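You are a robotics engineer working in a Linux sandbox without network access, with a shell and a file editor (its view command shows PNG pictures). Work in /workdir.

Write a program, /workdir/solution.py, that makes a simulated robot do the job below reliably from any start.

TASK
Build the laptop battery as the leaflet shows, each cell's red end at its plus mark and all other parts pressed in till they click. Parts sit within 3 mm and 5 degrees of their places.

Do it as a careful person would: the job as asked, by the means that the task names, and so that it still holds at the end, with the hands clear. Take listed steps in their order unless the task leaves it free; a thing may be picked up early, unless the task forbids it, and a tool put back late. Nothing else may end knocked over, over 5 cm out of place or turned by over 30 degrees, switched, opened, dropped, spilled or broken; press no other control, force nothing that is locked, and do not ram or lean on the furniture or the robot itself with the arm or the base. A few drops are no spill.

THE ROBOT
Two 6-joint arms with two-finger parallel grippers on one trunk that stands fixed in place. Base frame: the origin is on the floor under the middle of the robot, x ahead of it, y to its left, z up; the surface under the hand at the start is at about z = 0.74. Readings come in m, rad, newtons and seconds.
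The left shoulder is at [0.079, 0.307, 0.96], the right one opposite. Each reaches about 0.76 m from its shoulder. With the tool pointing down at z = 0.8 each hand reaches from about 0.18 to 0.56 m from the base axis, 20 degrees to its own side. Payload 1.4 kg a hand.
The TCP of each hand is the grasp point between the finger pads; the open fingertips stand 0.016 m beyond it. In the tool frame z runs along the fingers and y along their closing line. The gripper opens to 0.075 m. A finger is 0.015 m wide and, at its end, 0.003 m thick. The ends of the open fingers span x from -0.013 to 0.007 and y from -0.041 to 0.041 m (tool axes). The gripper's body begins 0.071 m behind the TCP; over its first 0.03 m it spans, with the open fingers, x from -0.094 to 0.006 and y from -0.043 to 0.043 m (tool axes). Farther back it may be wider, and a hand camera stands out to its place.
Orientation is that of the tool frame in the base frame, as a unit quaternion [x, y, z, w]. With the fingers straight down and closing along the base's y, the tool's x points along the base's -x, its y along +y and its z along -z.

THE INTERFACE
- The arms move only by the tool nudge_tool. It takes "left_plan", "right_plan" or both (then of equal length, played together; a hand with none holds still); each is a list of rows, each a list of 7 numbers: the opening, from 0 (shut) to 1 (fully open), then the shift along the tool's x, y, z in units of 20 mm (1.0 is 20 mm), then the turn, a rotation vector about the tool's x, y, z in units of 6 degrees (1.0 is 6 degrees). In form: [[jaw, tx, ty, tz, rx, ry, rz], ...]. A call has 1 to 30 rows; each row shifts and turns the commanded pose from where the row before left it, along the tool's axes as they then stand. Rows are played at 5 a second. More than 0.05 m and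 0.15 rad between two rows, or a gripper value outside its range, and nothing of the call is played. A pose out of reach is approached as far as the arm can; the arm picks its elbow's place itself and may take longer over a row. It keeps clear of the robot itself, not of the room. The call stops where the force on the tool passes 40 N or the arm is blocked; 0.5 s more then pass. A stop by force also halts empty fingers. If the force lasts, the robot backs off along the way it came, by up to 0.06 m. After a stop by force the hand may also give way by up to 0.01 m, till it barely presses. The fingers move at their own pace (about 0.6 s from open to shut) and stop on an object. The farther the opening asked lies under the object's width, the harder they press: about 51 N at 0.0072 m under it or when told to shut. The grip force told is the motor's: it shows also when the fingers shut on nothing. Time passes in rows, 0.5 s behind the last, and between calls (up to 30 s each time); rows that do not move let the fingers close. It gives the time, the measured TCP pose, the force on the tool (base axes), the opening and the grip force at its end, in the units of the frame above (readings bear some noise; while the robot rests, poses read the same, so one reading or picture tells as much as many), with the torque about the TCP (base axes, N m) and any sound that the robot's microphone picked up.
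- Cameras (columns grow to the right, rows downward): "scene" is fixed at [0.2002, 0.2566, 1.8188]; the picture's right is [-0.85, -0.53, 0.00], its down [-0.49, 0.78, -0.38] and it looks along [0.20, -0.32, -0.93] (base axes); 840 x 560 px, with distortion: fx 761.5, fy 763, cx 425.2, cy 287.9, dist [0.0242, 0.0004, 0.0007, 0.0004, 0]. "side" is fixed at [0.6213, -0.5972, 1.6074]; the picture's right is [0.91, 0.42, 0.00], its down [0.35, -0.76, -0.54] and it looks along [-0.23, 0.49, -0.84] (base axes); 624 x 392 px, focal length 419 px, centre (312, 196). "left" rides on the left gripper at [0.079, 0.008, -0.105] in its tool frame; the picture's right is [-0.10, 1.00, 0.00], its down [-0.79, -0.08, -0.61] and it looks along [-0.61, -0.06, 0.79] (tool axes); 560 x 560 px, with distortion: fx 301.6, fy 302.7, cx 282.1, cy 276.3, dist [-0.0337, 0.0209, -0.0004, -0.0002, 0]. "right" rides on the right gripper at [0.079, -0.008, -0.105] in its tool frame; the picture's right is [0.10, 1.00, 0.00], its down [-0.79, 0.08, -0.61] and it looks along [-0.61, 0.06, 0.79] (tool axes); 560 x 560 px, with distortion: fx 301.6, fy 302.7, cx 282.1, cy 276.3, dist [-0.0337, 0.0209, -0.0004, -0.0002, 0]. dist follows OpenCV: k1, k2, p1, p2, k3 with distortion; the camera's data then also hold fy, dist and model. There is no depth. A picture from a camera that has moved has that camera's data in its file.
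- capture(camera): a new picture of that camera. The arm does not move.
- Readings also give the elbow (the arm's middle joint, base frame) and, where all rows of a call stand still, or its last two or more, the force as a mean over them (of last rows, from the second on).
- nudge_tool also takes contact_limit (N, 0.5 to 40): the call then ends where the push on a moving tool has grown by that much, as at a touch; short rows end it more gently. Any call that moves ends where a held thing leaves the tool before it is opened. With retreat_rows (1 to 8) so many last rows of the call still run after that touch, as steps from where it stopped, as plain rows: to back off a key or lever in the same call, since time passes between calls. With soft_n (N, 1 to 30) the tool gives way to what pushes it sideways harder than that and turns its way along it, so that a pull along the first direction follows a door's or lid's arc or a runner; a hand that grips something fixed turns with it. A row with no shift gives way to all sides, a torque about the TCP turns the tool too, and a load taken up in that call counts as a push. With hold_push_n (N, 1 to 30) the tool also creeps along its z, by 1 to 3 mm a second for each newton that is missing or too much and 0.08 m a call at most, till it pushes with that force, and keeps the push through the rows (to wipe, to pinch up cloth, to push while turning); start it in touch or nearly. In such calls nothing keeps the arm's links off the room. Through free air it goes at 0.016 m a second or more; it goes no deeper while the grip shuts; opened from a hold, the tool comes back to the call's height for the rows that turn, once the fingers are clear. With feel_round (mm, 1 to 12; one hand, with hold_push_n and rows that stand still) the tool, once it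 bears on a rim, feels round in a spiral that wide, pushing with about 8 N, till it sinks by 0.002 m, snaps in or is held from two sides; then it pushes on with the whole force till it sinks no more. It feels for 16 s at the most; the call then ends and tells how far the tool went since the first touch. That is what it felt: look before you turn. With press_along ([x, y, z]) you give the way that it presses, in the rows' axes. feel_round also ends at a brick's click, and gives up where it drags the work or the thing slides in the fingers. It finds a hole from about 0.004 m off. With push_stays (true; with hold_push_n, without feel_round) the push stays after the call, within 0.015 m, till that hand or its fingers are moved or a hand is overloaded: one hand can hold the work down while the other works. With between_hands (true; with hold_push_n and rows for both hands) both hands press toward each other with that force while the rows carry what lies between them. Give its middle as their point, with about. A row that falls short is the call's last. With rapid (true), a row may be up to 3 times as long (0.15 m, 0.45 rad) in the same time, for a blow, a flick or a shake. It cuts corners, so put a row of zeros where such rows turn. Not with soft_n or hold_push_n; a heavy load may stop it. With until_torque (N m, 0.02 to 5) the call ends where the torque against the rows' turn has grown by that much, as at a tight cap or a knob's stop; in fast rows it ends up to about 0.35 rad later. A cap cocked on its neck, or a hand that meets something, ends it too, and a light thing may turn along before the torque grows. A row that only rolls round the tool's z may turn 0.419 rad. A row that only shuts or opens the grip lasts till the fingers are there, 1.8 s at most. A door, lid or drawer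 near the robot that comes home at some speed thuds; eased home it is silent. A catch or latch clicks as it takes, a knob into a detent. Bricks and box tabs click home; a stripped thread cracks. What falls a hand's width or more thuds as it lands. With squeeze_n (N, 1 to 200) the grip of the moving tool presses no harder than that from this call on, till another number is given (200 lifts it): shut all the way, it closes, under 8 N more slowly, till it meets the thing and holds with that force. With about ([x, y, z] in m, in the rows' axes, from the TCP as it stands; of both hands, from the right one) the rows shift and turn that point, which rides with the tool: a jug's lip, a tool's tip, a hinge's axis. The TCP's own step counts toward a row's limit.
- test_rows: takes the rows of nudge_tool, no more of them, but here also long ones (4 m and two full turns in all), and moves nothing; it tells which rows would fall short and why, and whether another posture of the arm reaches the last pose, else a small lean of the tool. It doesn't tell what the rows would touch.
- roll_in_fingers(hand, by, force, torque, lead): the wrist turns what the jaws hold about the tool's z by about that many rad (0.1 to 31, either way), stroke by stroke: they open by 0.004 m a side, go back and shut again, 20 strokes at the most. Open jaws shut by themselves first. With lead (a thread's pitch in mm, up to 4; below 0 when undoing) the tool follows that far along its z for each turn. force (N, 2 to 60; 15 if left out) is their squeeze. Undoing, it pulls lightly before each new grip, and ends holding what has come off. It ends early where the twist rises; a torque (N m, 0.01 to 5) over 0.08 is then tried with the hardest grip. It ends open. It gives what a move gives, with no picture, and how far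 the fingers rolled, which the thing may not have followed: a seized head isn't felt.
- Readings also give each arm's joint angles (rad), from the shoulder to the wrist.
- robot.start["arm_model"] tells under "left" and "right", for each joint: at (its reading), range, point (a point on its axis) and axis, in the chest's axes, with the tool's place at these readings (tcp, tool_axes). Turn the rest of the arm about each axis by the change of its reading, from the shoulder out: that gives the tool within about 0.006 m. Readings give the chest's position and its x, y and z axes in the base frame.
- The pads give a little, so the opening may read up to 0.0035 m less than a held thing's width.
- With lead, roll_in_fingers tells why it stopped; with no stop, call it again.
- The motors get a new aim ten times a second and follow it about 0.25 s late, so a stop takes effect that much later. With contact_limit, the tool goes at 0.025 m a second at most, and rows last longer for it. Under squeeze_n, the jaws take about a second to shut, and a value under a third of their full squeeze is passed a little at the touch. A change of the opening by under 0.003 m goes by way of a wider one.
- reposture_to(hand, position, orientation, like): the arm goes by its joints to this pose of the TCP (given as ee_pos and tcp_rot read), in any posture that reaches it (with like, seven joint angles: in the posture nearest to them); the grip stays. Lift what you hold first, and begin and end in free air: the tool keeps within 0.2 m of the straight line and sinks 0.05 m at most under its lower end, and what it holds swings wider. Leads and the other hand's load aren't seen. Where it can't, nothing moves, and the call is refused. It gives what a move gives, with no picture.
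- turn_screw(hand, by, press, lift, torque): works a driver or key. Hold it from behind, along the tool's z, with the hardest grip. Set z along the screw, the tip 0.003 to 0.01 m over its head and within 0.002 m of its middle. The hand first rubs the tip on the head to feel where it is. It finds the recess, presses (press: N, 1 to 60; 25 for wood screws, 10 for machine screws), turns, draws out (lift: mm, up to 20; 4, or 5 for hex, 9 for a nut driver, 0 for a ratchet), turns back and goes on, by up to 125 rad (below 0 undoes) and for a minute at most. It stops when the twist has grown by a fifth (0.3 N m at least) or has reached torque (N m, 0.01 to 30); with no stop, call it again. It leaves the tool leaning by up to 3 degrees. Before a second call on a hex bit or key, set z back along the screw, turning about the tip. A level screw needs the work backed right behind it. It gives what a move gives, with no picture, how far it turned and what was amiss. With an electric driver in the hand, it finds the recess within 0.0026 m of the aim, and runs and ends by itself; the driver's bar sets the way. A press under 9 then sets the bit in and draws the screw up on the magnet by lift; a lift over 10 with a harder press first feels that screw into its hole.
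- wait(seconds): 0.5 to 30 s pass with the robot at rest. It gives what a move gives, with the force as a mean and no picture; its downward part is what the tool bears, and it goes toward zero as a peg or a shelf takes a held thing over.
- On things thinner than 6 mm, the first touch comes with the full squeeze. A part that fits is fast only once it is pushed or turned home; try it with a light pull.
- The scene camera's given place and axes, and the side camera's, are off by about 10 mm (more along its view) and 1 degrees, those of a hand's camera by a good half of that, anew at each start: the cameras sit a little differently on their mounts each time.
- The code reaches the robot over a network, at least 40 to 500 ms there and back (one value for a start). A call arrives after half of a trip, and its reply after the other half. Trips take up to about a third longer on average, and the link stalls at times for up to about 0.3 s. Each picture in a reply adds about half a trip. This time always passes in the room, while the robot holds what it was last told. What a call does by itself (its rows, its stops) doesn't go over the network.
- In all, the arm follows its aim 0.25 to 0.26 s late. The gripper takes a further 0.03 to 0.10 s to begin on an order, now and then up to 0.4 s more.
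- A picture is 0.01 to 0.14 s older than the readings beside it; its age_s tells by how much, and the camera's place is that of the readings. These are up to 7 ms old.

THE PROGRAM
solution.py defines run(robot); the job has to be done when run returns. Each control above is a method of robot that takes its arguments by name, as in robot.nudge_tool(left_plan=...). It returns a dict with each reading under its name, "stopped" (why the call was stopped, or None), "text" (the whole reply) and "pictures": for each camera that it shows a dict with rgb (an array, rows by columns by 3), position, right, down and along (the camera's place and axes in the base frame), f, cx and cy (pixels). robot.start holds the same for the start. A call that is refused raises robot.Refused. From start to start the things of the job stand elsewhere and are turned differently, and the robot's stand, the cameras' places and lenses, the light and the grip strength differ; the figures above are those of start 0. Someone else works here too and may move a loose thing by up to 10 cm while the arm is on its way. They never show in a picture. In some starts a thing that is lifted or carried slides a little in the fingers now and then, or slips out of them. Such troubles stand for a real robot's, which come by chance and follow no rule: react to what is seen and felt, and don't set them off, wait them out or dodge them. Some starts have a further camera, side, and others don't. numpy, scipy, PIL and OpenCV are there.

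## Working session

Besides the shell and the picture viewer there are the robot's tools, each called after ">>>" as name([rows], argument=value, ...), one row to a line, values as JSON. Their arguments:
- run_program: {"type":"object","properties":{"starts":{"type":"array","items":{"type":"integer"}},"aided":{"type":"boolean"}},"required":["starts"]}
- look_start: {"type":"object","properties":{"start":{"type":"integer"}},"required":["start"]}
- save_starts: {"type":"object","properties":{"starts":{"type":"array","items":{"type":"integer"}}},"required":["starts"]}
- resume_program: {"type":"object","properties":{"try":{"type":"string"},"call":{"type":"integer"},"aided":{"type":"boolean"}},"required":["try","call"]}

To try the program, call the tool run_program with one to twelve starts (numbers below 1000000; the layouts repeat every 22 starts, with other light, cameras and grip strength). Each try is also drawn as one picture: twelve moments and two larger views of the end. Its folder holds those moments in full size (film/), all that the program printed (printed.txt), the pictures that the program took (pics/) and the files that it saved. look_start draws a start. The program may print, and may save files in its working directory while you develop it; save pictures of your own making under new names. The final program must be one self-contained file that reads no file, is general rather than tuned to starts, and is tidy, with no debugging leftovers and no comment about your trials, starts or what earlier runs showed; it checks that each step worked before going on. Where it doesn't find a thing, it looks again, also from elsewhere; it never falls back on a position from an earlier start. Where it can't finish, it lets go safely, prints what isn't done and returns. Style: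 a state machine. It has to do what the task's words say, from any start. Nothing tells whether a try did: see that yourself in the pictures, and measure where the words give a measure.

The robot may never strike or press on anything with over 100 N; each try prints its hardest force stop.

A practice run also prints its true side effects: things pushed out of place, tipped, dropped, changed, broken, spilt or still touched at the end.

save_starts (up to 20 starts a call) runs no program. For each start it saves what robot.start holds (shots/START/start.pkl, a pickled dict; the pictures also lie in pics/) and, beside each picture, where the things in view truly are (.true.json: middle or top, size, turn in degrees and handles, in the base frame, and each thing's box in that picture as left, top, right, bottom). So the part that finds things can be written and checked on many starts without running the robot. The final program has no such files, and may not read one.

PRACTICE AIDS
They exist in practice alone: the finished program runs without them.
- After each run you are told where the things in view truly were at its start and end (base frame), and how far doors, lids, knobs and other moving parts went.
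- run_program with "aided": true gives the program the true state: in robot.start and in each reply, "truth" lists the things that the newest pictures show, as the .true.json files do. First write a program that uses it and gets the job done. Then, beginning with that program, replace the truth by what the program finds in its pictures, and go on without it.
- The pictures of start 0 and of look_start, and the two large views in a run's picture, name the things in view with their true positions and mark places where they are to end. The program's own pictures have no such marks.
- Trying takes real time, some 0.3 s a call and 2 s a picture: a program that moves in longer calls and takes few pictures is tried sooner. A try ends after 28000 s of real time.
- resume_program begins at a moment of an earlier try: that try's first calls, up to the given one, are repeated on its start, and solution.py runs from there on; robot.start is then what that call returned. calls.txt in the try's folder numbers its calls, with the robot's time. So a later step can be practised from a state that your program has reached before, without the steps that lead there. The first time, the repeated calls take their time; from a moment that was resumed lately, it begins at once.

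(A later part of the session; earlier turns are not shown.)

>>> run_program(starts=[88,89,90,92,93,95,98,99,101,102,103], aided=true)

```text
start 88: the program ran to its end; ended at 1728 s after 957 calls; force stops 0; side effects: none; picture: runs/053_start88/film.png
truly, at the start (base frame, m): green cell middle [0.304, 0.064, 0.749], turned 171.0 degrees; green cell middle [0.314, -0.044, 0.749], turned -85.0 degrees; green cell middle [0.434, 0.125, 0.753], turned -90.0 degrees; green cell middle [0.476, 0.125, 0.753], turned -90.0 degrees; green cell middle [0.518, 0.125, 0.753], turned -90.0 degrees; green cell middle [0.683, 0.191, 0.749], turned 89.0 degrees; orange contact plate middle [0.373, -0.202, 0.749], turned 42.0 degrees; orange contact plate middle [0.392, -0.037, 0.749], turned 162.0 degrees; orange contact plate middle [0.542, -0.192, 0.749], turned 68.0 degrees; orange contact plate middle [0.317, -0.175, 0.749], turned 106.0 degrees; green protection board middle [0.506, -0.289, 0.748], turned 63.0 degrees; white connector block middle [0.528, -0.008, 0.749], turned -97.0 degrees; blue charge gauge middle [0.392, -0.277, 0.748], turned -4.0 degrees; yellow heat sensor middle [0.507, 0.188, 0.748], turned -55.0 degrees; black battery lid middle [0.594, -0.05, 0.749], turned -87.0 degrees; red locking tab middle [0.287, -0.219, 0.748], turned 129.0 degrees
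truly, at the end (base frame, m): green cell middle [0.443, -0.172, 0.758], turned -90.0 degrees; green cell middle [0.466, -0.172, 0.758], turned -90.0 degrees; green cell middle [0.466, -0.101, 0.758], turned -91.0 degrees; green cell middle [0.444, -0.101, 0.758], turned -91.0 degrees; green cell middle [0.466, -0.029, 0.758], turned -90.0 degrees; green cell middle [0.444, -0.029, 0.758], turned -90.0 degrees; orange contact plate middle [0.454, -0.208, 0.758], turned -90.0 degrees; orange contact plate middle [0.455, -0.136, 0.758], turned 89.0 degrees; orange contact plate middle [0.456, 0.007, 0.758], turned 90.0 degrees; orange contact plate middle [0.455, -0.065, 0.758], turned 89.0 degrees; green protection board middle [0.482, -0.037, 0.757], turned 90.0 degrees; white connector block middle [0.482, -0.107, 0.758], turned -90.0 degrees; blue charge gauge middle [0.481, -0.153, 0.758], turned 90.0 degrees; yellow heat sensor middle [0.481, -0.191, 0.758], turned -90.0 degrees; black battery lid middle [0.46, -0.101, 0.765], turned -90.0 degrees; red locking tab middle [0.459, -0.226, 0.757], turned 90.0 degrees
The battery is built.
fitted 19 calls 957 real 1558

start 89: the program ran to its end; ended at 1299 s after 774 calls; force stops 0; side effects: none; picture: runs/053_start89/film.png
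truly, at the start (base frame, m): green cell middle [0.25, 0.07, 0.749], turned -178.0 degrees; green cell middle [0.268, 0.245, 0.749], turned -125.0 degrees; green cell middle [0.331, 0.218, 0.752], turned -84.0 degrees; green cell middle [0.376, 0.175, 0.753], turned -90.0 degrees; green cell middle [0.418, 0.175, 0.753], turned -90.0 degrees; green cell middle [0.531, 0.207, 0.749], turned -29.0 degrees; orange contact plate middle [0.536, -0.22, 0.749], turned 80.0 degrees; orange contact plate middle [0.336, -0.25, 0.749], turned 94.0 degrees; orange contact plate middle [0.284, -0.215, 0.749], turned 114.0 degrees; orange contact plate middle [0.417, -0.335, 0.749], turned -51.0 degrees; green protection board middle [0.202, -0.145, 0.748], turned 53.0 degrees; white connector block middle [0.357, -0.295, 0.749], turned -8.0 degrees; blue charge gauge middle [0.276, 0.032, 0.748], turned 155.0 degrees; yellow heat sensor middle [0.293, -0.172, 0.748], turned -6.0 degrees; black battery lid middle [0.519, -0.016, 0.749], turned -84.0 degrees; red locking tab middle [0.283, -0.277, 0.748], turned -39.0 degrees
truly, at the end (base frame, m): green cell middle [0.345, -0.122, 0.758], turned -90.0 degrees; green cell middle [0.345, 0.021, 0.758], turned -90.0 degrees; green cell middle [0.344, -0.051, 0.758], turned -90.0 degrees; green cell middle [0.367, -0.051, 0.758], turned -90.0 degrees; green cell middle [0.367, -0.121, 0.758], turned -90.0 degrees; green cell middle [0.366, 0.021, 0.758], turned -90.0 degrees; orange contact plate middle [0.356, 0.057, 0.758], turned 89.0 degrees; orange contact plate middle [0.355, -0.015, 0.758], turned 89.0 degrees; orange contact plate middle [0.355, -0.086, 0.758], turned 89.0 degrees; orange contact plate middle [0.355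, -0.158, 0.758], turned -90.0 degrees; green protection board middle [0.382, 0.013, 0.757], turned -90.0 degrees; white connector block middle [0.382, -0.057, 0.758], turned 90.0 degrees; blue charge gauge middle [0.382, -0.103, 0.758], turned -90.0 degrees; yellow heat sensor middle [0.382, -0.141, 0.758], turned 90.0 degrees; black battery lid middle [0.361, -0.051, 0.765], turned -90.0 degrees; red locking tab middle [0.36, -0.176, 0.757], turned -90.0 degrees
The battery is built.
fitted 19 calls 774 real 1189

start 90: the program ran to its end; ended at 1898 s after 975 calls; force stops 0; side effects: none; picture: runs/053_start90/film.png
truly, at the start (base frame, m): green cell middle [0.251, 0.184, 0.749], turned -176.0 degrees; green cell middle [0.298, 0.257, 0.753], turned -75.0 degrees; green cell middle [0.364, 0.33, 0.749], turned 180.0 degrees; green cell middle [0.428, 0.185, 0.753], turned 119.0 degrees; green cell middle [0.544, 0.179, 0.749], turned 174.0 degrees; green cell middle [0.613, 0.24, 0.749], turned 138.0 degrees; orange contact plate middle [0.539, -0.177, 0.753], turned -76.0 degrees; orange contact plate middle [0.416, -0.23, 0.749], turned 74.0 degrees; orange contact plate middle [0.31, -0.042, 0.749], turned -10.0 degrees; orange contact plate middle [0.338, -0.144, 0.749], turned 159.0 degrees; green protection board middle [0.3, 0.106, 0.748], turned -47.0 degrees; white connector block middle [0.257, -0.063, 0.749], turned 170.0 degrees; blue charge gauge middle [0.242, 0.081, 0.748], turned 101.0 degrees; yellow heat sensor middle [0.382, 0.157, 0.748], turned 158.0 degrees; black battery lid middle [0.57, 0.021, 0.749], turned -89.0 degrees; red locking tab middle [0.261, -0.117, 0.748], turned 97.0 degrees
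truly, at the end (base frame, m): green cell middle [0.416, -0.001, 0.758], turned -90.0 degrees; green cell middle [0.393, -0.001, 0.758], turned -90.0 degrees; green cell middle [0.393, 0.071, 0.758], turned -90.0 degrees; green cell middle [0.417, -0.072, 0.758], turned -90.0 degrees; green cell middle [0.394, -0.072, 0.758], turned -90.0 degrees; green cell middle [0.416, 0.071, 0.758], turned -90.0 degrees; orange contact plate middle [0.404, 0.107, 0.758], turned -90.0 degrees; orange contact plate middle [0.404, 0.035, 0.758], turned 90.0 degrees; orange contact plate middle [0.405, -0.108, 0.758], turned -90.0 degrees; green protection board middle [0.431, 0.064, 0.757], turned -90.0 degrees; white connector block middle [0.431, -0.006, 0.758], turned 90.0 degrees; blue charge gauge middle [0.432, -0.052, 0.758], turned 91.0 degrees; yellow heat sensor middle [0.432, -0.09, 0.758], turned 91.0 degrees; black battery lid middle [0.41, 0.0, 0.765], turned -90.0 degrees; red locking tab middle [0.409, 0.125, 0.757], turned 90.0 degrees; grey rubber foot middle [0.404, -0.092, 0.776], turned -90.0 degrees
The battery is built.
fitted 19 calls 975 real 1625

start 92: the program ran to its end; ended at 1554 s after 1041 calls; force stops 0; side effects: none; picture: runs/053_start92/film.png
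truly, at the start (base frame, m): green cell middle [0.293, 0.191, 0.749], turned 108.0 degrees; green cell middle [0.298, 0.079, 0.749], turned 76.0 degrees; green cell middle [0.434, 0.15, 0.753], turned -90.0 degrees; green cell middle [0.469, 0.133, 0.753], turned 90.0 degrees; green cell middle [0.518, 0.175, 0.753], turned -90.0 degrees; green cell middle [0.668, 0.162, 0.749], turned 47.0 degrees; orange contact plate middle [0.312, -0.085, 0.749], turned 68.0 degrees; orange contact plate middle [0.3, -0.214, 0.749], turned 70.0 degrees; orange contact plate middle [0.488, -0.322, 0.749], turned -128.0 degrees; orange contact plate middle [0.41, -0.258, 0.749], turned -97.0 degrees; green protection board middle [0.39, -0.011, 0.748], turned -99.0 degrees; white connector block middle [0.35, 0.082, 0.749], turned 112.0 degrees; blue charge gauge middle [0.356, 0.029, 0.748], turned 61.0 degrees; yellow heat sensor middle [0.368, -0.163, 0.748], turned -6.0 degrees; black battery lid middle [0.601, -0.013, 0.749], turned -88.0 degrees; red locking tab middle [0.289, -0.046, 0.748], turned 88.0 degrees
truly, at the end (base frame, m): green cell middle [0.466, 0.022, 0.758], turned -90.0 degrees; green cell middle [0.466, -0.121, 0.758], turned -90.0 degrees; green cell middle [0.444, -0.122, 0.758], turned -90.0 degrees; green cell middle [0.444, -0.05, 0.758], turned -90.0 degrees; green cell middle [0.467, -0.05, 0.758], turned -90.0 degrees; green cell middle [0.445, 0.022, 0.758], turned -90.0 degrees; orange contact plate middle [0.455, -0.157, 0.758], turned 90.0 degrees; orange contact plate middle [0.455, -0.014, 0.758], turned 90.0 degrees; orange contact plate middle [0.456, 0.057, 0.758], turned -90.0 degrees; orange contact plate middle [0.455, -0.086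, 0.758], turned -90.0 degrees; green protection board middle [0.482, 0.014, 0.757], turned -90.0 degrees; white connector block middle [0.482, -0.056, 0.758], turned 90.0 degrees; blue charge gauge middle [0.482, -0.102, 0.758], turned 90.0 degrees; yellow heat sensor middle [0.482, -0.14, 0.758], turned 90.0 degrees; black battery lid middle [0.46, -0.051, 0.765], turned -90.0 degrees; red locking tab middle [0.46, -0.176, 0.757], turned -91.0 degrees
The battery is built.
fitted 19 calls 1041 real 1483

start 93: the program ran to its end; ended at 1818 s after 1048 calls; force stops 0; side effects: none; picture: runs/053_start93/film.png
truly, at the start (base frame, m): green cell middle [0.374, 0.241, 0.749], turned 39.0 degrees; green cell middle [0.442, 0.175, 0.753], turned -90.0 degrees; green cell middle [0.484, 0.175, 0.753], turned -90.0 degrees; green cell middle [0.526, 0.175, 0.753], turned -90.0 degrees; green cell middle [0.592, 0.144, 0.753], turned -123.0 degrees; green cell middle [0.695, 0.224, 0.749], turned 2.0 degrees; orange contact plate middle [0.551, -0.25, 0.749], turned -176.0 degrees; orange contact plate middle [0.559, -0.303, 0.749], turned -101.0 degrees; orange contact plate middle [0.36, -0.265, 0.749], turned 178.0 degrees; orange contact plate middle [0.695, -0.187, 0.749], turned 179.0 degrees; green protection board middle [0.472, -0.3, 0.748], turned 60.0 degrees; white connector block middle [0.416, -0.014, 0.749], turned 71.0 degrees; blue charge gauge middle [0.715, -0.287, 0.748], turned -21.0 degrees; yellow heat sensor middle [0.325, -0.141, 0.748], turned 105.0 degrees; black battery lid middle [0.63, -0.015, 0.749], turned -90.0 degrees; red locking tab middle [0.572, -0.103, 0.748], turned 152.0 degrees
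truly, at the end (base frame, m): green cell middle [0.493, -0.121, 0.758], turned -90.0 degrees; green cell middle [0.515, -0.121, 0.758], turned -90.0 degrees; green cell middle [0.516, -0.051, 0.758], turned -90.0 degrees; green cell middle [0.494, -0.049, 0.758], turned -90.0 degrees; green cell middle [0.515, 0.022, 0.758], turned -90.0 degrees; green cell middle [0.494, 0.022, 0.758], turned -90.0 degrees; orange contact plate middle [0.505, -0.014, 0.758], turned -89.0 degrees; orange contact plate middle [0.504, -0.086, 0.758], turned -90.0 degrees; orange contact plate middle [0.504, -0.157, 0.758], turned 90.0 degrees; orange contact plate middle [0.505, 0.057, 0.758], turned -90.0 degrees; green protection board middle [0.531, 0.014, 0.757], turned -90.0 degrees; white connector block middle [0.531, -0.056, 0.758], turned -90.0 degrees; blue charge gauge middle [0.531, -0.102, 0.758], turned 90.0 degrees; yellow heat sensor middle [0.531, -0.14, 0.758], turned -90.0 degrees; black battery lid middle [0.51, -0.05, 0.765], turned -90.0 degrees; red locking tab middle [0.51, 0.076, 0.757], turned -91.0 degrees
The battery is built.
fitted 19 calls 1048 real 1636

start 95: the program ran to its end; ended at 1716 s after 952 calls; force stops 0; side effects: none; picture: runs/053_start95/film.png
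truly, at the start (base frame, m): green cell middle [0.354, 0.132, 0.751], turned -153.0 degrees; green cell middle [0.435, 0.196, 0.749], turned 144.0 degrees; green cell middle [0.484, 0.125, 0.753], turned -90.0 degrees; green cell middle [0.526, 0.125, 0.753], turned -90.0 degrees; green cell middle [0.517, 0.191, 0.749], turned 177.0 degrees; green cell middle [0.568, 0.13, 0.753], turned -90.0 degrees; orange contact plate middle [0.352, -0.346, 0.749], turned 133.0 degrees; orange contact plate middle [0.385, -0.158, 0.749], turned 18.0 degrees; orange contact plate middle [0.448, -0.017, 0.749], turned 151.0 degrees; orange contact plate middle [0.765, -0.336, 0.749], turned 15.0 degrees; green protection board middle [0.344, -0.022, 0.748], turned 88.0 degrees; white connector block middle [0.441, -0.278, 0.749], turned -127.0 degrees; blue charge gauge middle [0.341, -0.277, 0.748], turned 85.0 degrees; yellow heat sensor middle [0.377, 0.073, 0.748], turned 51.0 degrees; black battery lid middle [0.63, -0.065, 0.749], turned -90.0 degrees; red locking tab middle [0.505, -0.306, 0.748], turned 38.0 degrees
truly, at the end (base frame, m): green cell middle [0.516, -0.172, 0.758], turned -90.0 degrees; green cell middle [0.516, -0.03, 0.758], turned -90.0 degrees; green cell middle [0.495, -0.172, 0.758], turned -90.0 degrees; green cell middle [0.495, -0.101, 0.758], turned -90.0 degrees; green cell middle [0.516, -0.101, 0.758], turned -89.0 degrees; green cell middle [0.494, -0.03, 0.758], turned -90.0 degrees; orange contact plate middle [0.506, -0.208, 0.758], turned 90.0 degrees; orange contact plate middle [0.505, -0.136, 0.758], turned 90.0 degrees; orange contact plate middle [0.505, -0.065, 0.758], turned 90.0 degrees; orange contact plate middle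 [0.505, 0.007, 0.758], turned -91.0 degrees; green protection board middle [0.532, -0.037, 0.757], turned -90.0 degrees; white connector block middle [0.532, -0.107, 0.758], turned 90.0 degrees; blue charge gauge middle [0.532, -0.153, 0.758], turned -90.0 degrees; yellow heat sensor middle [0.532, -0.191, 0.758], turned 90.0 degrees; black battery lid middle [0.511, -0.1, 0.765], turned -90.0 degrees; red locking tab middle [0.51, 0.025, 0.757], turned 90.0 degrees
The battery is built.
fitted 19 calls 952 real 1510

start 98: the program ran to its end; ended at 1475 s after 858 calls; force stops 0; side effects: none; picture: runs/053_start98/film.png
truly, at the start (base frame, m): green cell middle [0.218, 0.112, 0.749], turned -120.0 degrees; green cell middle [0.283, 0.319, 0.752], turned -107.0 degrees; green cell middle [0.334, 0.275, 0.753], turned -90.0 degrees; green cell middle [0.386, 0.234, 0.752], turned 118.0 degrees; green cell middle [0.521, 0.323, 0.749], turned 15.0 degrees; green cell middle [0.513, 0.251, 0.749], turned 79.0 degrees; orange contact plate middle [0.543, 0.182, 0.749], turned 169.0 degrees; orange contact plate middle [0.234, -0.021, 0.749], turned 119.0 degrees; orange contact plate middle [0.592, -0.181, 0.749], turned -82.0 degrees; orange contact plate middle [0.536, -0.149, 0.749], turned 154.0 degrees; green protection board middle [0.253, -0.091, 0.748], turned 145.0 degrees; white connector block middle [0.211, 0.052, 0.749], turned -158.0 degrees; blue charge gauge middle [0.349, -0.14, 0.748], turned -94.0 degrees; yellow heat sensor middle [0.183, -0.055, 0.748], turned 99.0 degrees; black battery lid middle [0.469, 0.07, 0.749], turned -91.0 degrees; red locking tab middle [0.299, -0.175, 0.748], turned 150.0 degrees
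truly, at the end (base frame, m): green cell middle [0.367, 0.121, 0.758], turned -90.0 degrees; green cell middle [0.344, -0.022, 0.758], turned -91.0 degrees; green cell middle [0.366, -0.022, 0.758], turned -91.0 degrees; green cell middle [0.366, 0.049, 0.758], turned -91.0 degrees; green cell middle [0.344, 0.049, 0.758], turned -90.0 degrees; green cell middle [0.345, 0.12, 0.758], turned -91.0 degrees; orange contact plate middle [0.356, 0.157, 0.758], turned 90.0 degrees; orange contact plate middle [0.354, -0.058, 0.758], turned 90.0 degrees; orange contact plate middle [0.355, 0.085, 0.758], turned -91.0 degrees; orange contact plate middle [0.355, 0.014, 0.758], turned 89.0 degrees; green protection board middle [0.382, 0.113, 0.757], turned 89.0 degrees; white connector block middle [0.382, 0.043, 0.758], turned 90.0 degrees; blue charge gauge middle [0.381, -0.003, 0.758], turned -91.0 degrees; yellow heat sensor middle [0.381, -0.041, 0.758], turned 90.0 degrees; black battery lid middle [0.36, 0.05, 0.765], turned -91.0 degrees; red locking tab middle [0.361, 0.175, 0.757], turned -90.0 degrees
The battery is built.
fitted 19 calls 858 real 1329

start 99: the program ran to its end; ended at 1887 s after 1008 calls; force stops 0; side effects: none; picture: runs/053_start99/film.png
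truly, at the start (base frame, m): green cell middle [0.365, 0.028, 0.749], turned -40.0 degrees; green cell middle [0.436, 0.084, 0.749], turned 122.0 degrees; green cell middle [0.454, 0.194, 0.754], turned -151.0 degrees; green cell middle [0.526, 0.175, 0.753], turned -90.0 degrees; green cell middle [0.568, 0.195, 0.753], turned -90.0 degrees; green cell middle [0.631, 0.209, 0.753], turned 59.0 degrees; orange contact plate middle [0.568, -0.12, 0.749], turned 18.0 degrees; orange contact plate middle [0.415, -0.196, 0.749], turned -17.0 degrees; orange contact plate middle [0.461, -0.267, 0.749], turned -88.0 degrees; orange contact plate middle [0.725, -0.183, 0.749], turned 133.0 degrees; green protection board middle [0.339, 0.231, 0.748], turned -158.0 degrees; white connector block middle [0.421, -0.339, 0.749], turned 168.0 degrees; blue charge gauge middle [0.567, -0.245, 0.748], turned 84.0 degrees; yellow heat sensor middle [0.415, -0.12, 0.748], turned 16.0 degrees; black battery lid middle [0.648, -0.005, 0.749], turned -100.0 degrees; red locking tab middle [0.356, -0.137, 0.748], turned -121.0 degrees
truly, at the end (base frame, m): green cell middle [0.515, -0.121, 0.758], turned -90.0 degrees; green cell middle [0.494, -0.121, 0.758], turned -90.0 degrees; green cell middle [0.494, -0.049, 0.758], turned -90.0 degrees; green cell middle [0.516, -0.049, 0.758], turned -90.0 degrees; green cell middle [0.517, 0.022, 0.758], turned -90.0 degrees; green cell middle [0.495, 0.022, 0.758], turned -90.0 degrees; orange contact plate middle [0.505, -0.014, 0.758], turned -90.0 degrees; orange contact plate middle [0.505, -0.085, 0.758], turned -91.0 degrees; orange contact plate middle [0.504, -0.157, 0.758], turned -91.0 degrees; orange contact plate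 middle [0.506, 0.058, 0.758], turned 91.0 degrees; green protection board middle [0.532, 0.014, 0.757], turned -90.0 degrees; white connector block middle [0.532, -0.056, 0.758], turned -90.0 degrees; blue charge gauge middle [0.531, -0.102, 0.758], turned 90.0 degrees; yellow heat sensor middle [0.531, -0.14, 0.758], turned -90.0 degrees; black battery lid middle [0.51, -0.05, 0.765], turned -90.0 degrees; red locking tab middle [0.509, -0.175, 0.757], turned 90.0 degrees
The battery is built.
fitted 19 calls 1008 real 1654

start 101: the program ran to its end; ended at 1642 s after 987 calls; force stops 0; side effects: none; picture: runs/053_start101/film.png
truly, at the start (base frame, m): green cell middle [0.348, 0.312, 0.749], turned 111.0 degrees; green cell middle [0.412, 0.226, 0.752], turned -66.0 degrees; green cell middle [0.459, 0.34, 0.749], turned 165.0 degrees; green cell middle [0.474, 0.239, 0.752], turned -66.0 degrees; green cell middle [0.568, 0.275, 0.753], turned -90.0 degrees; green cell middle [0.63, 0.346, 0.749], turned -21.0 degrees; orange contact plate middle [0.361, -0.126, 0.749], turned -91.0 degrees; orange contact plate middle [0.747, -0.208, 0.749], turned 18.0 degrees; orange contact plate middle [0.473, -0.133, 0.749], turned 105.0 degrees; orange contact plate middle [0.569, -0.006, 0.749], turned 137.0 degrees; green protection board middle [0.358, -0.247, 0.748], turned -2.0 degrees; white connector block middle [0.429, 0.014, 0.749], turned 73.0 degrees; blue charge gauge middle [0.523, -0.136, 0.748], turned 60.0 degrees; yellow heat sensor middle [0.333, 0.011, 0.748], turned 55.0 degrees; black battery lid middle [0.648, 0.096, 0.749], turned -82.0 degrees; red locking tab middle [0.477, -0.17, 0.748], turned 53.0 degrees
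truly, at the end (base frame, m): green cell middle [0.494, 0.05, 0.758], turned -90.0 degrees; green cell middle [0.516, -0.022, 0.758], turned -90.0 degrees; green cell middle [0.515, 0.049, 0.758], turned -90.0 degrees; green cell middle [0.494, -0.022, 0.758], turned -90.0 degrees; green cell middle [0.516, 0.121, 0.758], turned -90.0 degrees; green cell middle [0.493, 0.121, 0.758], turned -90.0 degrees; orange contact plate middle [0.505, -0.058, 0.758], turned -90.0 degrees; orange contact plate middle [0.504, 0.157, 0.758], turned -90.0 degrees; orange contact plate middle [0.505, 0.014, 0.758], turned 90.0 degrees; orange contact plate middle [0.504, 0.085, 0.758], turned -89.0 degrees; green protection board middle [0.531, 0.113, 0.757], turned -90.0 degrees; white connector block middle [0.531, 0.043, 0.758], turned 91.0 degrees; blue charge gauge middle [0.531, -0.003, 0.758], turned 90.0 degrees; yellow heat sensor middle [0.532, -0.041, 0.758], turned 90.0 degrees; black battery lid middle [0.51, 0.049, 0.765], turned -90.0 degrees; red locking tab middle [0.51, -0.076, 0.757], turned -90.0 degrees
The battery is built.
fitted 19 calls 987 real 1476

start 102: the program ran to its end; ended at 1565 s after 880 calls; force stops 0; side effects: none; picture: runs/053_start102/film.png
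truly, at the start (base frame, m): green cell middle [0.23, 0.293, 0.749], turned 117.0 degrees; green cell middle [0.322, 0.133, 0.749], turned 145.0 degrees; green cell middle [0.365, 0.295, 0.754], turned 144.0 degrees; green cell middle [0.426, 0.275, 0.753], turned -90.0 degrees; green cell middle [0.492, 0.229, 0.752], turned -69.0 degrees; green cell middle [0.541, 0.345, 0.749], turned 63.0 degrees; orange contact plate middle [0.548, -0.224, 0.749], turned 138.0 degrees; orange contact plate middle [0.452, -0.232, 0.749], turned 92.0 degrees; orange contact plate middle [0.483, -0.102, 0.749], turned 76.0 degrees; orange contact plate middle [0.583, -0.003, 0.749], turned -146.0 degrees; green protection board middle [0.385, -0.143, 0.748], turned -165.0 degrees; white connector block middle [0.367, -0.23, 0.749], turned -8.0 degrees; blue charge gauge middle [0.219, 0.161, 0.748], turned 8.0 degrees; yellow heat sensor middle [0.27, 0.209, 0.748], turned -151.0 degrees; black battery lid middle [0.504, 0.055, 0.749], turned -100.0 degrees; red locking tab middle [0.332, 0.011, 0.748], turned 75.0 degrees
truly, at the end (base frame, m): green cell middle [0.395, 0.123, 0.758], turned -90.0 degrees; green cell middle [0.416, -0.021, 0.758], turned -90.0 degrees; green cell middle [0.417, 0.123, 0.758], turned -90.0 degrees; green cell middle [0.417, 0.051, 0.758], turned -90.0 degrees; green cell middle [0.395, -0.021, 0.758], turned -90.0 degrees; green cell middle [0.394, 0.051, 0.758], turned -90.0 degrees; orange contact plate middle [0.405, 0.086, 0.758], turned 89.0 degrees; orange contact plate middle [0.405, 0.015, 0.758], turned 90.0 degrees; orange contact plate middle [0.405, -0.057, 0.758], turned 90.0 degrees; orange contact plate middle [0.405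, 0.158, 0.758], turned -90.0 degrees; green protection board middle [0.432, 0.114, 0.757], turned -90.0 degrees; white connector block middle [0.432, 0.044, 0.758], turned 90.0 degrees; blue charge gauge middle [0.432, -0.002, 0.758], turned -90.0 degrees; yellow heat sensor middle [0.432, -0.04, 0.758], turned 91.0 degrees; black battery lid middle [0.411, 0.051, 0.765], turned -90.0 degrees; red locking tab middle [0.411, -0.075, 0.757], turned 91.0 degrees
The battery is built.
fitted 19 calls 880 real 1390

start 103: the program ran to its end; ended at 1509 s after 886 calls; force stops 0; side effects: none; picture: runs/053_start103/film.png
truly, at the start (base frame, m): green cell middle [0.236, 0.343, 0.749], turned 150.0 degrees; green cell middle [0.208, 0.17, 0.749], turned 55.0 degrees; green cell middle [0.319, 0.289, 0.754], turned -49.0 degrees; green cell middle [0.376, 0.275, 0.753], turned -90.0 degrees; green cell middle [0.418, 0.275, 0.753], turned -90.0 degrees; green cell middle [0.478, 0.294, 0.754], turned 5.0 degrees; orange contact plate middle [0.48, -0.232, 0.749], turned -79.0 degrees; orange contact plate middle [0.251, -0.124, 0.749], turned -41.0 degrees; orange contact plate middle [0.276, 0.037, 0.749], turned 12.0 degrees; orange contact plate middle [0.245, -0.209, 0.749], turned 78.0 degrees; green protection board middle [0.188, 0.065, 0.748], turned 106.0 degrees; white connector block middle [0.427, -0.168, 0.749], turned -95.0 degrees; blue charge gauge middle [0.32, -0.159, 0.748], turned 173.0 degrees; yellow heat sensor middle [0.278, 0.176, 0.748], turned -99.0 degrees; black battery lid middle [0.508, 0.05, 0.749], turned -69.0 degrees; red locking tab middle [0.272, 0.125, 0.748], turned 41.0 degrees
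truly, at the end (base frame, m): green cell middle [0.367, 0.122, 0.758], turned -90.0 degrees; green cell middle [0.344, 0.121, 0.758], turned -90.0 degrees; green cell middle [0.343, 0.05, 0.758], turned -90.0 degrees; green cell middle [0.365, -0.022, 0.758], turned -90.0 degrees; green cell middle [0.366, 0.049, 0.758], turned -90.0 degrees; green cell middle [0.343, -0.021, 0.758], turned -90.0 degrees; orange contact plate middle [0.355, 0.014, 0.758], turned -91.0 degrees; orange contact plate middle [0.355, 0.085, 0.758], turned -91.0 degrees; orange contact plate middle [0.354, -0.058, 0.758], turned 90.0 degrees; orange contact plate middle [0.356, 0.157, 0.758], turned -90.0 degrees; green protection board middle [0.382, 0.113, 0.757], turned 90.0 degrees; white connector block middle [0.381, 0.043, 0.758], turned -90.0 degrees; blue charge gauge middle [0.381, -0.003, 0.758], turned -90.0 degrees; yellow heat sensor middle [0.381, -0.041, 0.758], turned -91.0 degrees; black battery lid middle [0.36, 0.049, 0.765], turned -90.0 degrees; red locking tab middle [0.359, -0.076, 0.757], turned -90.0 degrees
The battery is built.
fitted 19 calls 886 real 1396
```

```bash
cd /workdir; python ev.py 053
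```

```text
053_start101 | 0:plate@0 r | 1:plate@115 r8 | 2:plate@162 stg40 SET_D@175 r6 | 3:plate@222 stg125 SET_D@239 r | 4:board@284 stg54 SET_D@299 | 5:block@345 r | 6:gauge@381 stg33 SET_D@395 | 8:cell@485 h-4.1/0.6 SET_D@498 | 9:cell@536 moved h-3.3/0.5 SET_D@550 | 14:lid@693 cost59 SEARC@698 stg106 EMPTY stg114 SEARC@721 cost217 SEARC@737 stg110 SET_D@758 p | 15:tab@811 h1.7/0.7 | 16:tab@842 stg42 SET_D@857 | 18:pad@935 stg32 SET_D@947 r
053_start102 | 0:plate@0 r2 | 2:plate@155 stg40 SET_D@172 h3.4/0.9 | 3:plate@214 cost46 h2.8/0.8 r9 | 4:board@260 r2 | 6:gauge@331 SEARC@338 SEARC@349 SEARC@361 stg42 SET_D@381 | 8:cell@452 t | 9:cell@490 POP | 10:cell@515 MEND@515 a t | 11:cell@551 POP | 12:cell@578 MEND@578 a t a t t | 13:cell@631 Jolt('stopped in row 8 (left hand): the held thing left RECOV@646 SEARC@646 POP t | 14:lid@686 MEND@686 a a p
053_start103 | 1:plate@129 moved | 2:plate@166 SEARC@169 r | 3:plate@218 r5 ins | 4:board@265 stg94 h-3.6/0.5 SET_D@282 h1.0/0.2 astray22 astray22 Jolt('the arm does not get to its goal') RECOV@290 SET_D@291 astray19 astray19 Jolt('the arm does not get to its goal') RECOV@299 SET_D@300 h-0.1/0.3 | 5:block@344 r | 8:cell@444 h3.6/0.3 SET_D@456 | 9:cell@494 POP | 10:cell@523 MEND@523 a t a t SET_D@557 | 12:cell@621 POP | 13:cell@651 MEND@651 a t h-1.1/0.2 POP | 14:lid@686 MEND@686 a POP a p | 15:tab@746 r6 | 18:pad@850 h1.8/0.8 h-0.2/0.1
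053_start88 | 2:plate@153 r3 | 5:block@261 h2.6/0.4 r3 | 7:senso@332 stg31 SET_D@350 | 8:cell@395 t | 10:cell@454 h-2.5/0.8 SET_D@468 t | 11:cell@509 h-3.8/0.5 SET_D@544 | 13:cell@604 stg54 SET_D@619 t | 14:lid@663 POP p TAKE_@697 SET_D@714 MEND@723 a ins p | 16:tab@804 stg73 h5.8/0.7 SET_D@819 | 18:pad@895 SEARC@900 SEARC@908 SEARC@913 stg70 moved h2.3/0.7
053_start89 | 2:plate@146 r3 | 3:plate@184 r6 | 4:board@226 r4 | 6:gauge@303 r4 | 8:cell@377 Jolt('the arm does not get to its goal') RECOV@386 | 11:cell@469 h1.9/0.3 | 12:cell@493 h-2.7/0.5 SET_D@507 | 14:lid@566 cost72 h-2.5/0.3 SET_D@580 h-2.7/0.3 h-2.2/0.9 p | 15:tab@629 SEARC@632
053_start90 | 3:plate@196 r2 | 5:block@273 r | 6:gauge@310 r3 | 8:cell@387 stg30 SET_D@401 | 9:cell@435 stg33 SET_D@449 | 10:cell@484 stg33 SET_D@497 | 11:cell@533 stg36 SET_D@546 POP | 12:cell@579 MEND@579 a t a t stg40 SET_D@615 POP | 13:cell@652 MEND@652 a t a t stg85 h-0.1/0.3 SET_D@684 h0.1/0.2 POP | 14:lid@719 MEND@719 a a p p TAKE_@778 SET_D@791 ins p | 16:tab@875 h2.3/0.7 r3
053_start92 | 2:plate@151 ins r | 3:plate@194 r | 4:board@231 r3 | 5:block@271 r4 ins r3 | 6:gauge@325 POP a | 9:cell@457 t | 11:cell@521 h-0.2/0.3 h-2.5/0.3 SET_D@539 ins | 13:cell@605 cost56 | 14:lid@635 stg61 SET_D@650 stg69 h2.4/0.9 SET_D@675 stg69 h1.9/0.9 SET_D@700 stg69 SET_D@723 POP p TAKE_@768 SET_D@785 MEND@794 a h-2.5/0.8 ins p p TAKE_@842 h-2.5/0.9 SET_D@857 h-2.3/0.8 ins p | 17:pad@978 r
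053_start93 | 0:plate@0 r | 3:plate@172 stg54 SET_D@185 r | 6:gauge@306 stg50 SET_D@322 | 8:cell@403 stg30 SET_D@418 h0.2/0.3 | 9:cell@454 h-3.3/0.5 SET_D@471 | 10:cell@509 stg30 SET_D@522 | 11:cell@560 stg30 SET_D@589 | 12:cell@626 stg41 SET_D@643 | 13:cell@681 stg45 SET_D@698 t | 14:lid@743 cost80 h-0.0/0.1 SET_D@761 h-0.1/0.2 h-2.1/0.9 POP p TAKE_@805 h1.7/0.9 SET_D@821 MEND@830 a ins p | 16:tab@915 stg38 SET_D@933 | 18:pad@1016 h1.8/0.6
053_start95 | 1:plate@114 r4 | 3:plate@183 stg139 h-2.9/0.6 SET_D@199 | 4:board@246 h2.3/0.9 | 7:senso@344 h2.2/1.0 r | 9:cell@409 stg30 SET_D@423 | 10:cell@459 stg31 stg32 SET_D@489 | 11:cell@529 stg31 stg35 SET_D@561 | 12:cell@597 stg35 SET_D@612 | 13:cell@648 stg36 SET_D@664 | 14:lid@700 stg95 h-3.0/0.7 SET_D@716 p | 16:tab@804 stg32 SET_D@819 | 18:pad@901 SEARC@905 cost53
053_start98 | 1:plate@120 r | 2:plate@156 r | 3:plate@193 stg53 SET_D@208 | 6:gauge@311 r5 ins r8 | 7:senso@368 stg111 SET_D@381 r | 10:cell@477 SET_D@494 h-1.8/0.3 | 11:cell@527 h-1.8/0.6 POP | 12:cell@554 MEND@554 a t a t t | 15:tab@673 r | 16:tab@712 h5.0/0.7 SET_D@729 | 18:pad@803 stg32 SET_D@814 h-0.0/0.1 h0.6/0.3
053_start99 | 1:plate@113 r5 | 2:plate@155 r6 ins | 3:plate@197 stg66 SET_D@213 r5 ins | 4:board@273 r3 | 5:block@315 h-0.2/0.2 h-0.0/0.2 | 6:gauge@353 ins | 9:cell@454 POP | 10:cell@481 MEND@481 a t stg30 SET_D@523 | 11:cell@563 stg30 SET_D@595 POP | 12:cell@630 MEND@630 a t a t | 13:cell@679 POP t | 14:lid@720 MEND@720 a a stg63 SET_D@759 h-3.0/0.9 p | 15:tab@811 moved | 16:tab@846 stg34 SET_D@862 r3 | 18:pad@939 stg42 SEARC@943 stg58 h3.7/1.0 SET_D@966
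```

```bash
cd /workdir; cp -r src src_c14; cat strip.py; cat src/a_base.py src/b_cam.py; sed -n 1,95p src/c_track.py
```

```text
"strip.py: prog.py without its say() lines -> final.py"
exec(open('/workdir/build.py').read())
import ast
src=open('/workdir/prog.py').read(); L=src.split('\n'); gone=set()
for n in ast.walk(ast.parse(src)):
    if isinstance(n,ast.Expr) and isinstance(n.value,ast.Call) and getattr(n.value.func,'id','')=='say': gone|=set(range(n.lineno-1,n.end_lineno))
    if isinstance(n,ast.FunctionDef) and n.name=='say': gone|=set(range(n.lineno-1,n.end_lineno+2))
out='\n'.join(l for i,l in enumerate(L) if i not in gone)
out=out.replace('except (Jolt, self.robot.Refused, ValueError) as trouble:\n                state','except (Jolt, self.robot.Refused, ValueError):\n                state')
ast.parse(out); assert 'say(' not in out
open('/workdir/final.py','w').write(out); print(len(out.split('\n')),'lines; longest',max(map(len,out.split('\n'))))
import copy
import math

import cv2
import numpy as np
from scipy.spatial.transform import Rotation

MM = 0.001
DEGREE = math.pi / 180
UP = np.array([0.0, 0.0, 1.0])


# ---------------------------------------------------------------- geometry

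def unit(v):
    v = np.asarray(v, float)
    return v / np.linalg.norm(v, axis=-1, keepdims=True)


def rot(vec):
    return cv2.Rodrigues(np.asarray(vec, float).reshape(3, 1))[0]


def rotvec(R):
    return Rotation.from_matrix(R).as_rotvec()


def rot_z(a):
    return rot([0.0, 0.0, a])


def pose(R=None, p=(0.0, 0.0, 0.0)):
    """A pose, or a stack of poses, from rotations and places."""
    R = np.eye(3) if R is None else R
    T = np.zeros(np.broadcast_shapes(R.shape[:-2], np.shape(p)[:-1]) + (4, 4))
    T[..., :3, :3], T[..., :3, 3], T[..., 3, 3] = R, p, 1
    return T


def pointing(yaw, pitch=0.0, lean=0.0):
    """The tool's orientation, from degrees: pitch swings its tip along the way of yaw, lean along its closing line."""
    angles = np.stack(np.broadcast_arrays(yaw, lean, np.negative(pitch)), -1)
    return Rotation.from_euler("ZXY", angles, degrees=True).as_matrix() * [-1, 1, -1]


def levelled(R):
    """An orientation, turned so that its steepest axis is upright."""
    steepest = R[:, abs(R[2]).argmax()]
    return Rotation.align_vectors([UP * np.sign(steepest[2])], [steepest])[0].as_matrix() @ R


def choices(*values):
    """All combinations of some values, as one array for each."""
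    return [grid.ravel() for grid in np.meshgrid(*values, indexing="ij")]


def inv(T):
    return pose(T[:3, :3].T, -T[:3, :3].T @ T[:3, 3])


def apply(T, P):
    return np.asarray(P, float) @ T[:3, :3].T + T[:3, 3]


def placed(poses, points):
    return points @ poses[..., :3, :3].swapaxes(-1, -2) + poses[..., None, :3, 3]


def shifted(T, d):
    return pose(T[..., :3, :3], T[..., :3, 3] + np.asarray(d, float))


def twist(x):
    return pose(rot(x[3:]), x[:3])


def untwist(T):
    return np.r_[T[:3, 3], rotvec(T[:3, :3])]


def doubt(*sizes):
    """The covariance of a pose from three deviations in mm and three in degrees."""
    return np.diag((np.array(sizes, float) * ([MM] * 3 + [DEGREE] * 3)) ** 2)


def carry(T):
    """The matrix that takes a small motion (shift, turn) from the frame T into the frame that T is given in."""
    R, out = T[:3, :3], np.zeros((6, 6))
    out[:3, :3] = out[3:, 3:] = R
    out[:3, 3:] = np.cross(T[:3, 3], R.T).T
    return out


def yaw_of(T):
    return math.atan2(T[1, 0], T[0, 0])


def wrap(a, period=2 * math.pi):
    return (a + period / 2) % period - period / 2


def gap(A, B):
    """Distance and angle between two poses."""
    return np.linalg.norm(A[:3, 3] - B[:3, 3]), np.linalg.norm(rotvec(A[:3, :3].T @ B[:3, :3]))


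def blend(A, B, s):
    turn = rotvec(A[:3, :3].T @ B[:3, :3])
    return pose(A[:3, :3] @ rot(s * turn), A[:3, 3] + s * (B[:3, 3] - A[:3, 3]))


class Kinematics:
    """Forward and inverse kinematics of one arm, from robot.start["arm_model"]."""

    JOINTS = [0, 1, 3, 4, 5, 6]

    def __init__(self, model, chest):
        pick = self.JOINTS
        self.at = np.array(model["at"])[pick]
        self.low, self.high = np.array(model["range"])[pick].T
        self.points = apply(chest, np.array(model["point"])[pick])
        self.axes = unit(np.array(model["axis"])[pick] @ chest[:3, :3].T)
        u, _, vt = np.linalg.svd(np.array(model["tool_axes"]).T)
        self.tool = chest @ pose(u @ vt, model["tcp"])
        P, A = self.points, self.axes
        along = np.linalg.lstsq(np.c_[A[4], -A[5]], P[5] - P[4], rcond=None)[0]
        wrist = P[5] + along[1] * A[5]
        self.wrist_in_tool = apply(inv(self.tool), wrist)
        self.base = P[0]
        out = unit(np.cross(A[1], UP))
        self.azimuth = math.atan2(out[1], out[0])
        flat = [complex((p - P[0]) @ out, p[2]) for p in (P[1], P[2], P[3], wrist)]
        self.shoulder = flat[0]
        self.links = np.diff(flat)
        self.straight = self.at[2] - np.angle(self.links[0] / self.links[1])
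        self.low[2] = self.straight + 0.19
        self.lean = math.asin(self.tool[:3, 2] @ A[1])
        self.heading = complex(self.tool[:3, 2] @ out, self.tool[2, 2])
        self.heading /= abs(self.heading)
        self.lean_sign = np.sign(np.cross(A[4], self.tool[:3, 2]) @ A[1])
        self.roll_sign = np.sign(A[5] @ self.tool[:3, 2])
        self.roll = math.atan2(A[1] @ self.tool[:3, 0], A[1] @ self.tool[:3, 1])

    def frames(self, q):
        """The motion of each link away from the model's posture."""
        T, out = np.eye(4), []
        for p, a, d in zip(self.points, self.axes, q - self.at):
            R = rot(a * d)
            T = T @ pose(R, p - R @ p)
            out.append(T)
        return out

    def forward(self, q):
        return self.frames(q)[-1] @ self.tool

    def jacobian(self, q):
        frames = self.frames(q)
        tip = (frames[-1] @ self.tool)[:3, 3]
        axes = np.array([F[:3, :3] @ a for F, a in zip(frames, self.axes)])
        points = np.array([apply(F, p) for F, p in zip(frames, self.points)])
        return np.c_[np.cross(axes, tip - points), axes].T

    def room(self, q):
        """How far (rad) joint angles are from the nearest limit."""
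        return np.minimum(q - self.low, self.high - q).min(-1)

    def solve(self, T):
        """Joint angles for a stack of poses; the elbow is straight for those that are too far."""
        R = T[..., :3, :3]
        w = R @ self.wrist_in_tool + T[..., :3, 3]
        d = w - self.base
        azimuth = np.arctan2(d[..., 1], d[..., 0])
        out = np.stack([np.cos(azimuth), np.sin(azimuth), 0 * azimuth], -1)
        side = np.stack([-np.sin(azimuth), np.cos(azimuth), 0 * azimuth], -1)
        z = R[..., 2]
        heading = (z * out).sum(-1) + 1j * z[..., 2]
        turn = heading / np.maximum(abs(heading), 1e-9) / self.heading
        reach = np.hypot(d[..., 0], d[..., 1]) + 1j * w[..., 2] - turn * self.links[2] - self.shoulder
        a, b = abs(self.links[:2])
        cosine = (abs(reach) ** 2 - a * a - b * b) / (2 * a * b)
        bend = np.arccos(np.clip(cosine, -1, 1))
        upper = np.angle(reach) + np.arctan2(b * np.sin(bend), a + b * np.cos(bend))
        first = wrap(np.angle(self.links[0]) - upper)
        second = wrap(np.angle(self.links[1]) - upper + bend)
        lean = np.arcsin(np.clip((z * side).sum(-1), -1, 1))
        roll = np.arctan2((side * R[..., 0]).sum(-1), (side * R[..., 1]).sum(-1))
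        q = self.at + np.stack([self.axes[0, 2] * (azimuth - self.azimuth), first, second - first,
                                wrap(-np.angle(turn) - second), self.lean_sign * (lean - self.lean),
                                self.roll_sign * (roll - self.roll)], -1)
        q[..., 5] = wrap(q[..., 5])
        return q

    def inverse(self, T):
        """Joint angles for one pose, polished on the full model."""
        q = self.solve(T)
        if self.room(q) > 0:
            now = self.forward(q)
            miss = np.r_[T[:3, 3] - now[:3, 3], rotvec(T[:3, :3] @ now[:3, :3].T)]
            q = q + np.linalg.solve(self.jacobian(q), miss)
        return q


# ---------------------------------------------------------------- cameras

class View:
    """One picture, as tones (roots of the colours), with its lens and the camera's pose T (columns: right, down, along)."""

    def __init__(self, picture, balance=1.0):
        self.tone = np.sqrt(picture["rgb"] * balance + 4).astype(np.float32)
        self.height, self.width = self.tone.shape[:2]
        small = cv2.resize(np.uint8(np.minimum(self.tone * 14, 255)), None, fx=0.25, fy=0.25, interpolation=cv2.INTER_AREA)
        self.median = cv2.medianBlur(small, 19) / np.float32(14)
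        self.hidden, self.plain = np.zeros((self.height, self.width), bool), None
        u, _, vt = np.linalg.svd(np.array([picture[k] for k in ("right", "down", "along")], float).T)
        self.told = pose(u @ vt, picture["position"])
        self.T = self.told.copy()
        self.focal = np.array([picture["f"], picture.get("fy", picture["f"])], float)
        self.centre = np.array([picture["cx"], picture["cy"]], float)
        self.dist = np.array(picture.get("dist", np.zeros(5)), float)

    @property
    def ground(self):
        """The picture without the small things in it."""
        return cv2.resize(self.median, (self.width, self.height))

    def without(self, bodies):
        """A copy of the view in which these posed shapes are hidden."""
        view, hidden = copy.copy(self), np.uint8(self.hidden)
        for shape, T in bodies:
            outline = apply(T, shape.edges(apply(inv(T), self.T[:3, 3]))[0])
            if (apply(inv(self.T), outline)[:, 2] > 0.05).all():
                cv2.fillConvexPoly(hidden, cv2.convexHull(np.int32(self.project(outline))), 1)
        view.hidden, view.plain = hidden > 0, None
        return view

    def _distort(self, xy):
        k1, k2, p1, p2, k3 = self.dist
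        x, y = xy[..., 0], xy[..., 1]
        r2 = np.minimum(x * x + y * y, 4.0)
        s = 1 + r2 * (k1 + r2 * (k2 + r2 * k3))
        return np.stack([x * s + 2 * p1 * x * y + p2 * (r2 + 2 * x * x),
                         y * s + 2 * p2 * x * y + p1 * (r2 + 2 * y * y)], -1)

    def pixels(self, C):
        """Pixels of points given in the camera's own frame."""
        return self._distort(C[..., :2] / np.maximum(C[..., 2:], 1e-3)) * self.focal + self.centre

    def project(self, P):
        return self.pixels(apply(inv(self.T), P))

    def sights(self, uv):
        """Lines of sight (z = 1) of pixels, in the camera's own frame."""
        goal = (np.asarray(uv, float) - self.centre) / self.focal
        xy = goal.copy()
        for _ in range(6):
            xy += goal - self._distort(xy)
        return np.concatenate([xy, np.ones(xy.shape[:-1] + (1,))], -1)

    def on_plane(self, uv, z):
        rays = self.sights(uv) @ self.T[:3, :3].T
        return self.T[:3, 3] + rays * ((z - self.T[2, 3]) / np.minimum(rays[..., 2], -1e-3))[..., None]

    def inside(self, uv, margin=0):
        return ((uv >= margin) & (uv <= (self.width - 1 - margin, self.height - 1 - margin))).all(-1)

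    def clear(self, uv):
        """Which pixels lie in the picture and show no part of the gripper."""
        ok = self.inside(uv, 5)
        ok[ok] = ~self.hidden[np.round(uv[ok, 1]).astype(int), np.round(uv[ok, 0]).astype(int)]
        return ok


# ---------------------------------------------------------------- model fitting

COLOURS = {
    "tray": (70, 68, 70), "rim": (92, 90, 100), "jig": (185, 180, 168), "plus": (215, 85, 70), "minus": (205, 200, 200),
    "orange": (205, 124, 68), "steel": (120, 140, 145), "board": (64, 120, 90), "chip": (62, 62, 58),
    "white": (225, 224, 222), "gold": (140, 112, 75), "blue": (65, 100, 160), "lamp": (185, 215, 195),
    "yellow": (198, 165, 62), "green": (64, 160, 116), "red": (180, 64, 60), "lid": (54, 53, 54), "hole": (18, 22, 30),
    "label": (212, 214, 215), "grey": (136, 137, 146), "mat": (80, 110, 138),
}
SIDE_SHADE = np.array([0.46, 0.50, 0.62])


class Shape:
    """Boxes (colour, x0, x1, y0, y1, z0, z1), in mm; if round, the rods along x that fill them."""

    def __init__(self, solids, round_=False, spacing=1.5):
        box = np.array([s[1:] for s in solids], float).reshape(-1, 3, 2) * MM
        self.low, self.high = box.min(2), box.max(2)
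        self.colours = np.array([COLOURS[s[0]] for s in solids], float)
        self.shiny, self.round = np.array([s[0] == "steel" for s in solids]), round_
        self.least, self.most = self.low.min(0), self.high.max(0)
        self.size = self.most - self.least
        self.corners = np.array([[x, y, z] for x in (0, 1) for y in (0, 1) for z in (0, 1)]) * self.size + self.least
        rows = []
        for i, size in enumerate(self.high - self.low):
            for axis in np.nonzero(size > 1.2 * MM)[0]:
                b, c = (axis + 1) % 3, (axis + 2) % 3
                n = max(1, round(size[axis] / MM / spacing))
                for u in (0, 1)[int(size[b] < 0.3 * MM):]:
                    for w in (0, 1)[int(size[c] < 0.3 * MM):]:
                        rows += [(i, axis, *np.roll([(k + 0.5) / n, u, w], axis)) for k in range(n)]
        rows = np.array(rows)
        self.solid, self.axis, self.share = rows[:, 0].astype(int), rows[:, 1].astype(int), rows[:, 2:]
        self.points = self.low[self.solid] + self.share * (self.high - self.low)[self.solid]

    def distance(self, P):
        """About how far points lie outside the box or the rod that holds the shape; below zero within it."""
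        beyond = abs(P - (self.least + self.most) / 2) - self.size / 2
        if self.round:
            beyond[:, 1:] = np.hypot(*(beyond[:, 1:] + self.size[1:] / 2).T)[:, None] - self.size[1] / 2
        return beyond.max(1)

    def edges(self, eye):
        """Points on the edges and outlines as seen from eye, and the edges' directions."""
        if not self.round:
            return self.points, np.eye(3)[self.axis]
        points, ways = [], []
        a = np.linspace(0, 2 * math.pi, 40, endpoint=False)
        for low, high in zip(self.low, self.high):
            r = high[1]
            for x in (low[0], high[0]):
                points.append(np.c_[x + 0 * a, r * np.cos(a), r * np.sin(a)])
                ways.append(np.c_[0 * a, -np.sin(a), np.cos(a)])
            xs = np.arange(low[0] + MM, high[0] - 0.5 * MM, 2 * MM)
            for side in (-1, 1):
                b = math.atan2(eye[2], eye[1]) + side * math.acos(min(1.0, r / math.hypot(eye[1], eye[2])))
                points.append(np.c_[xs, 0 * xs + r * math.cos(b), 0 * xs + r * math.sin(b)])
                ways.append(np.tile([1.0, 0.0, 0.0], (len(xs), 1)))
        return np.vstack(points), np.vstack(ways)

    def cast(self, eye, rays):
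        """Distance (in ray lengths), solid and axis of the face that each ray meets first."""
        rays = np.where(abs(rays) < 1e-9, 1e-9, rays).astype(np.float32)
        low, high = (self.low - eye).astype(np.float32), (self.high - eye).astype(np.float32)
        enter, leave = [], []
        for k in range(1 if self.round else 3):
            a, b = low[:, k] / rays[:, k:k + 1], high[:, k] / rays[:, k:k + 1]
            enter.append(np.minimum(a, b))
            leave.append(np.maximum(a, b))
        if self.round:
            a = (rays[:, 1:].astype(float) ** 2).sum(1)[:, None]
            b = (rays[:, 1:] @ eye[1:])[:, None]
            square = b * b - a * (eye[1:] @ eye[1:] - self.high[:, 1] ** 2)
            root = np.sqrt(np.maximum(square, 0))
            enter.append((-b - root) / a)
            leave.append(np.where(square > 0, (root - b) / a, -1))
        near, far = enter[0], leave[0]
        for a, b in zip(enter[1:], leave[1:]):
            near, far = np.maximum(near, a), np.minimum(far, b)
        near = np.where((far >= near) & (near > 0), near, np.inf)
        rows, solid = np.arange(len(rays)), near.argmin(1)
        return near[rows, solid], solid, np.argmax([e[rows, solid] for e in enter], 0)


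def cast(view, bodies, sights):
    """For lines of sight of a view: depth, number of the face met (-1: none) and its likely colour."""
    depth, face, colour = np.full(len(sights), np.inf), np.full(len(sights), -1), np.zeros((len(sights), 3))
    for number, (shape, T) in enumerate(bodies):
        D = inv(T) @ view.T
        eye, rays = D[:3, 3], sights @ D[:3, :3].T
        safe = np.where(abs(rays) < 1e-9, 1e-9, rays)
        a, b = (shape.least - eye) / safe, (shape.most - eye) / safe
        k = np.nonzero(np.minimum(a, b).max(1) <= np.maximum(a, b).min(1))[0]
```

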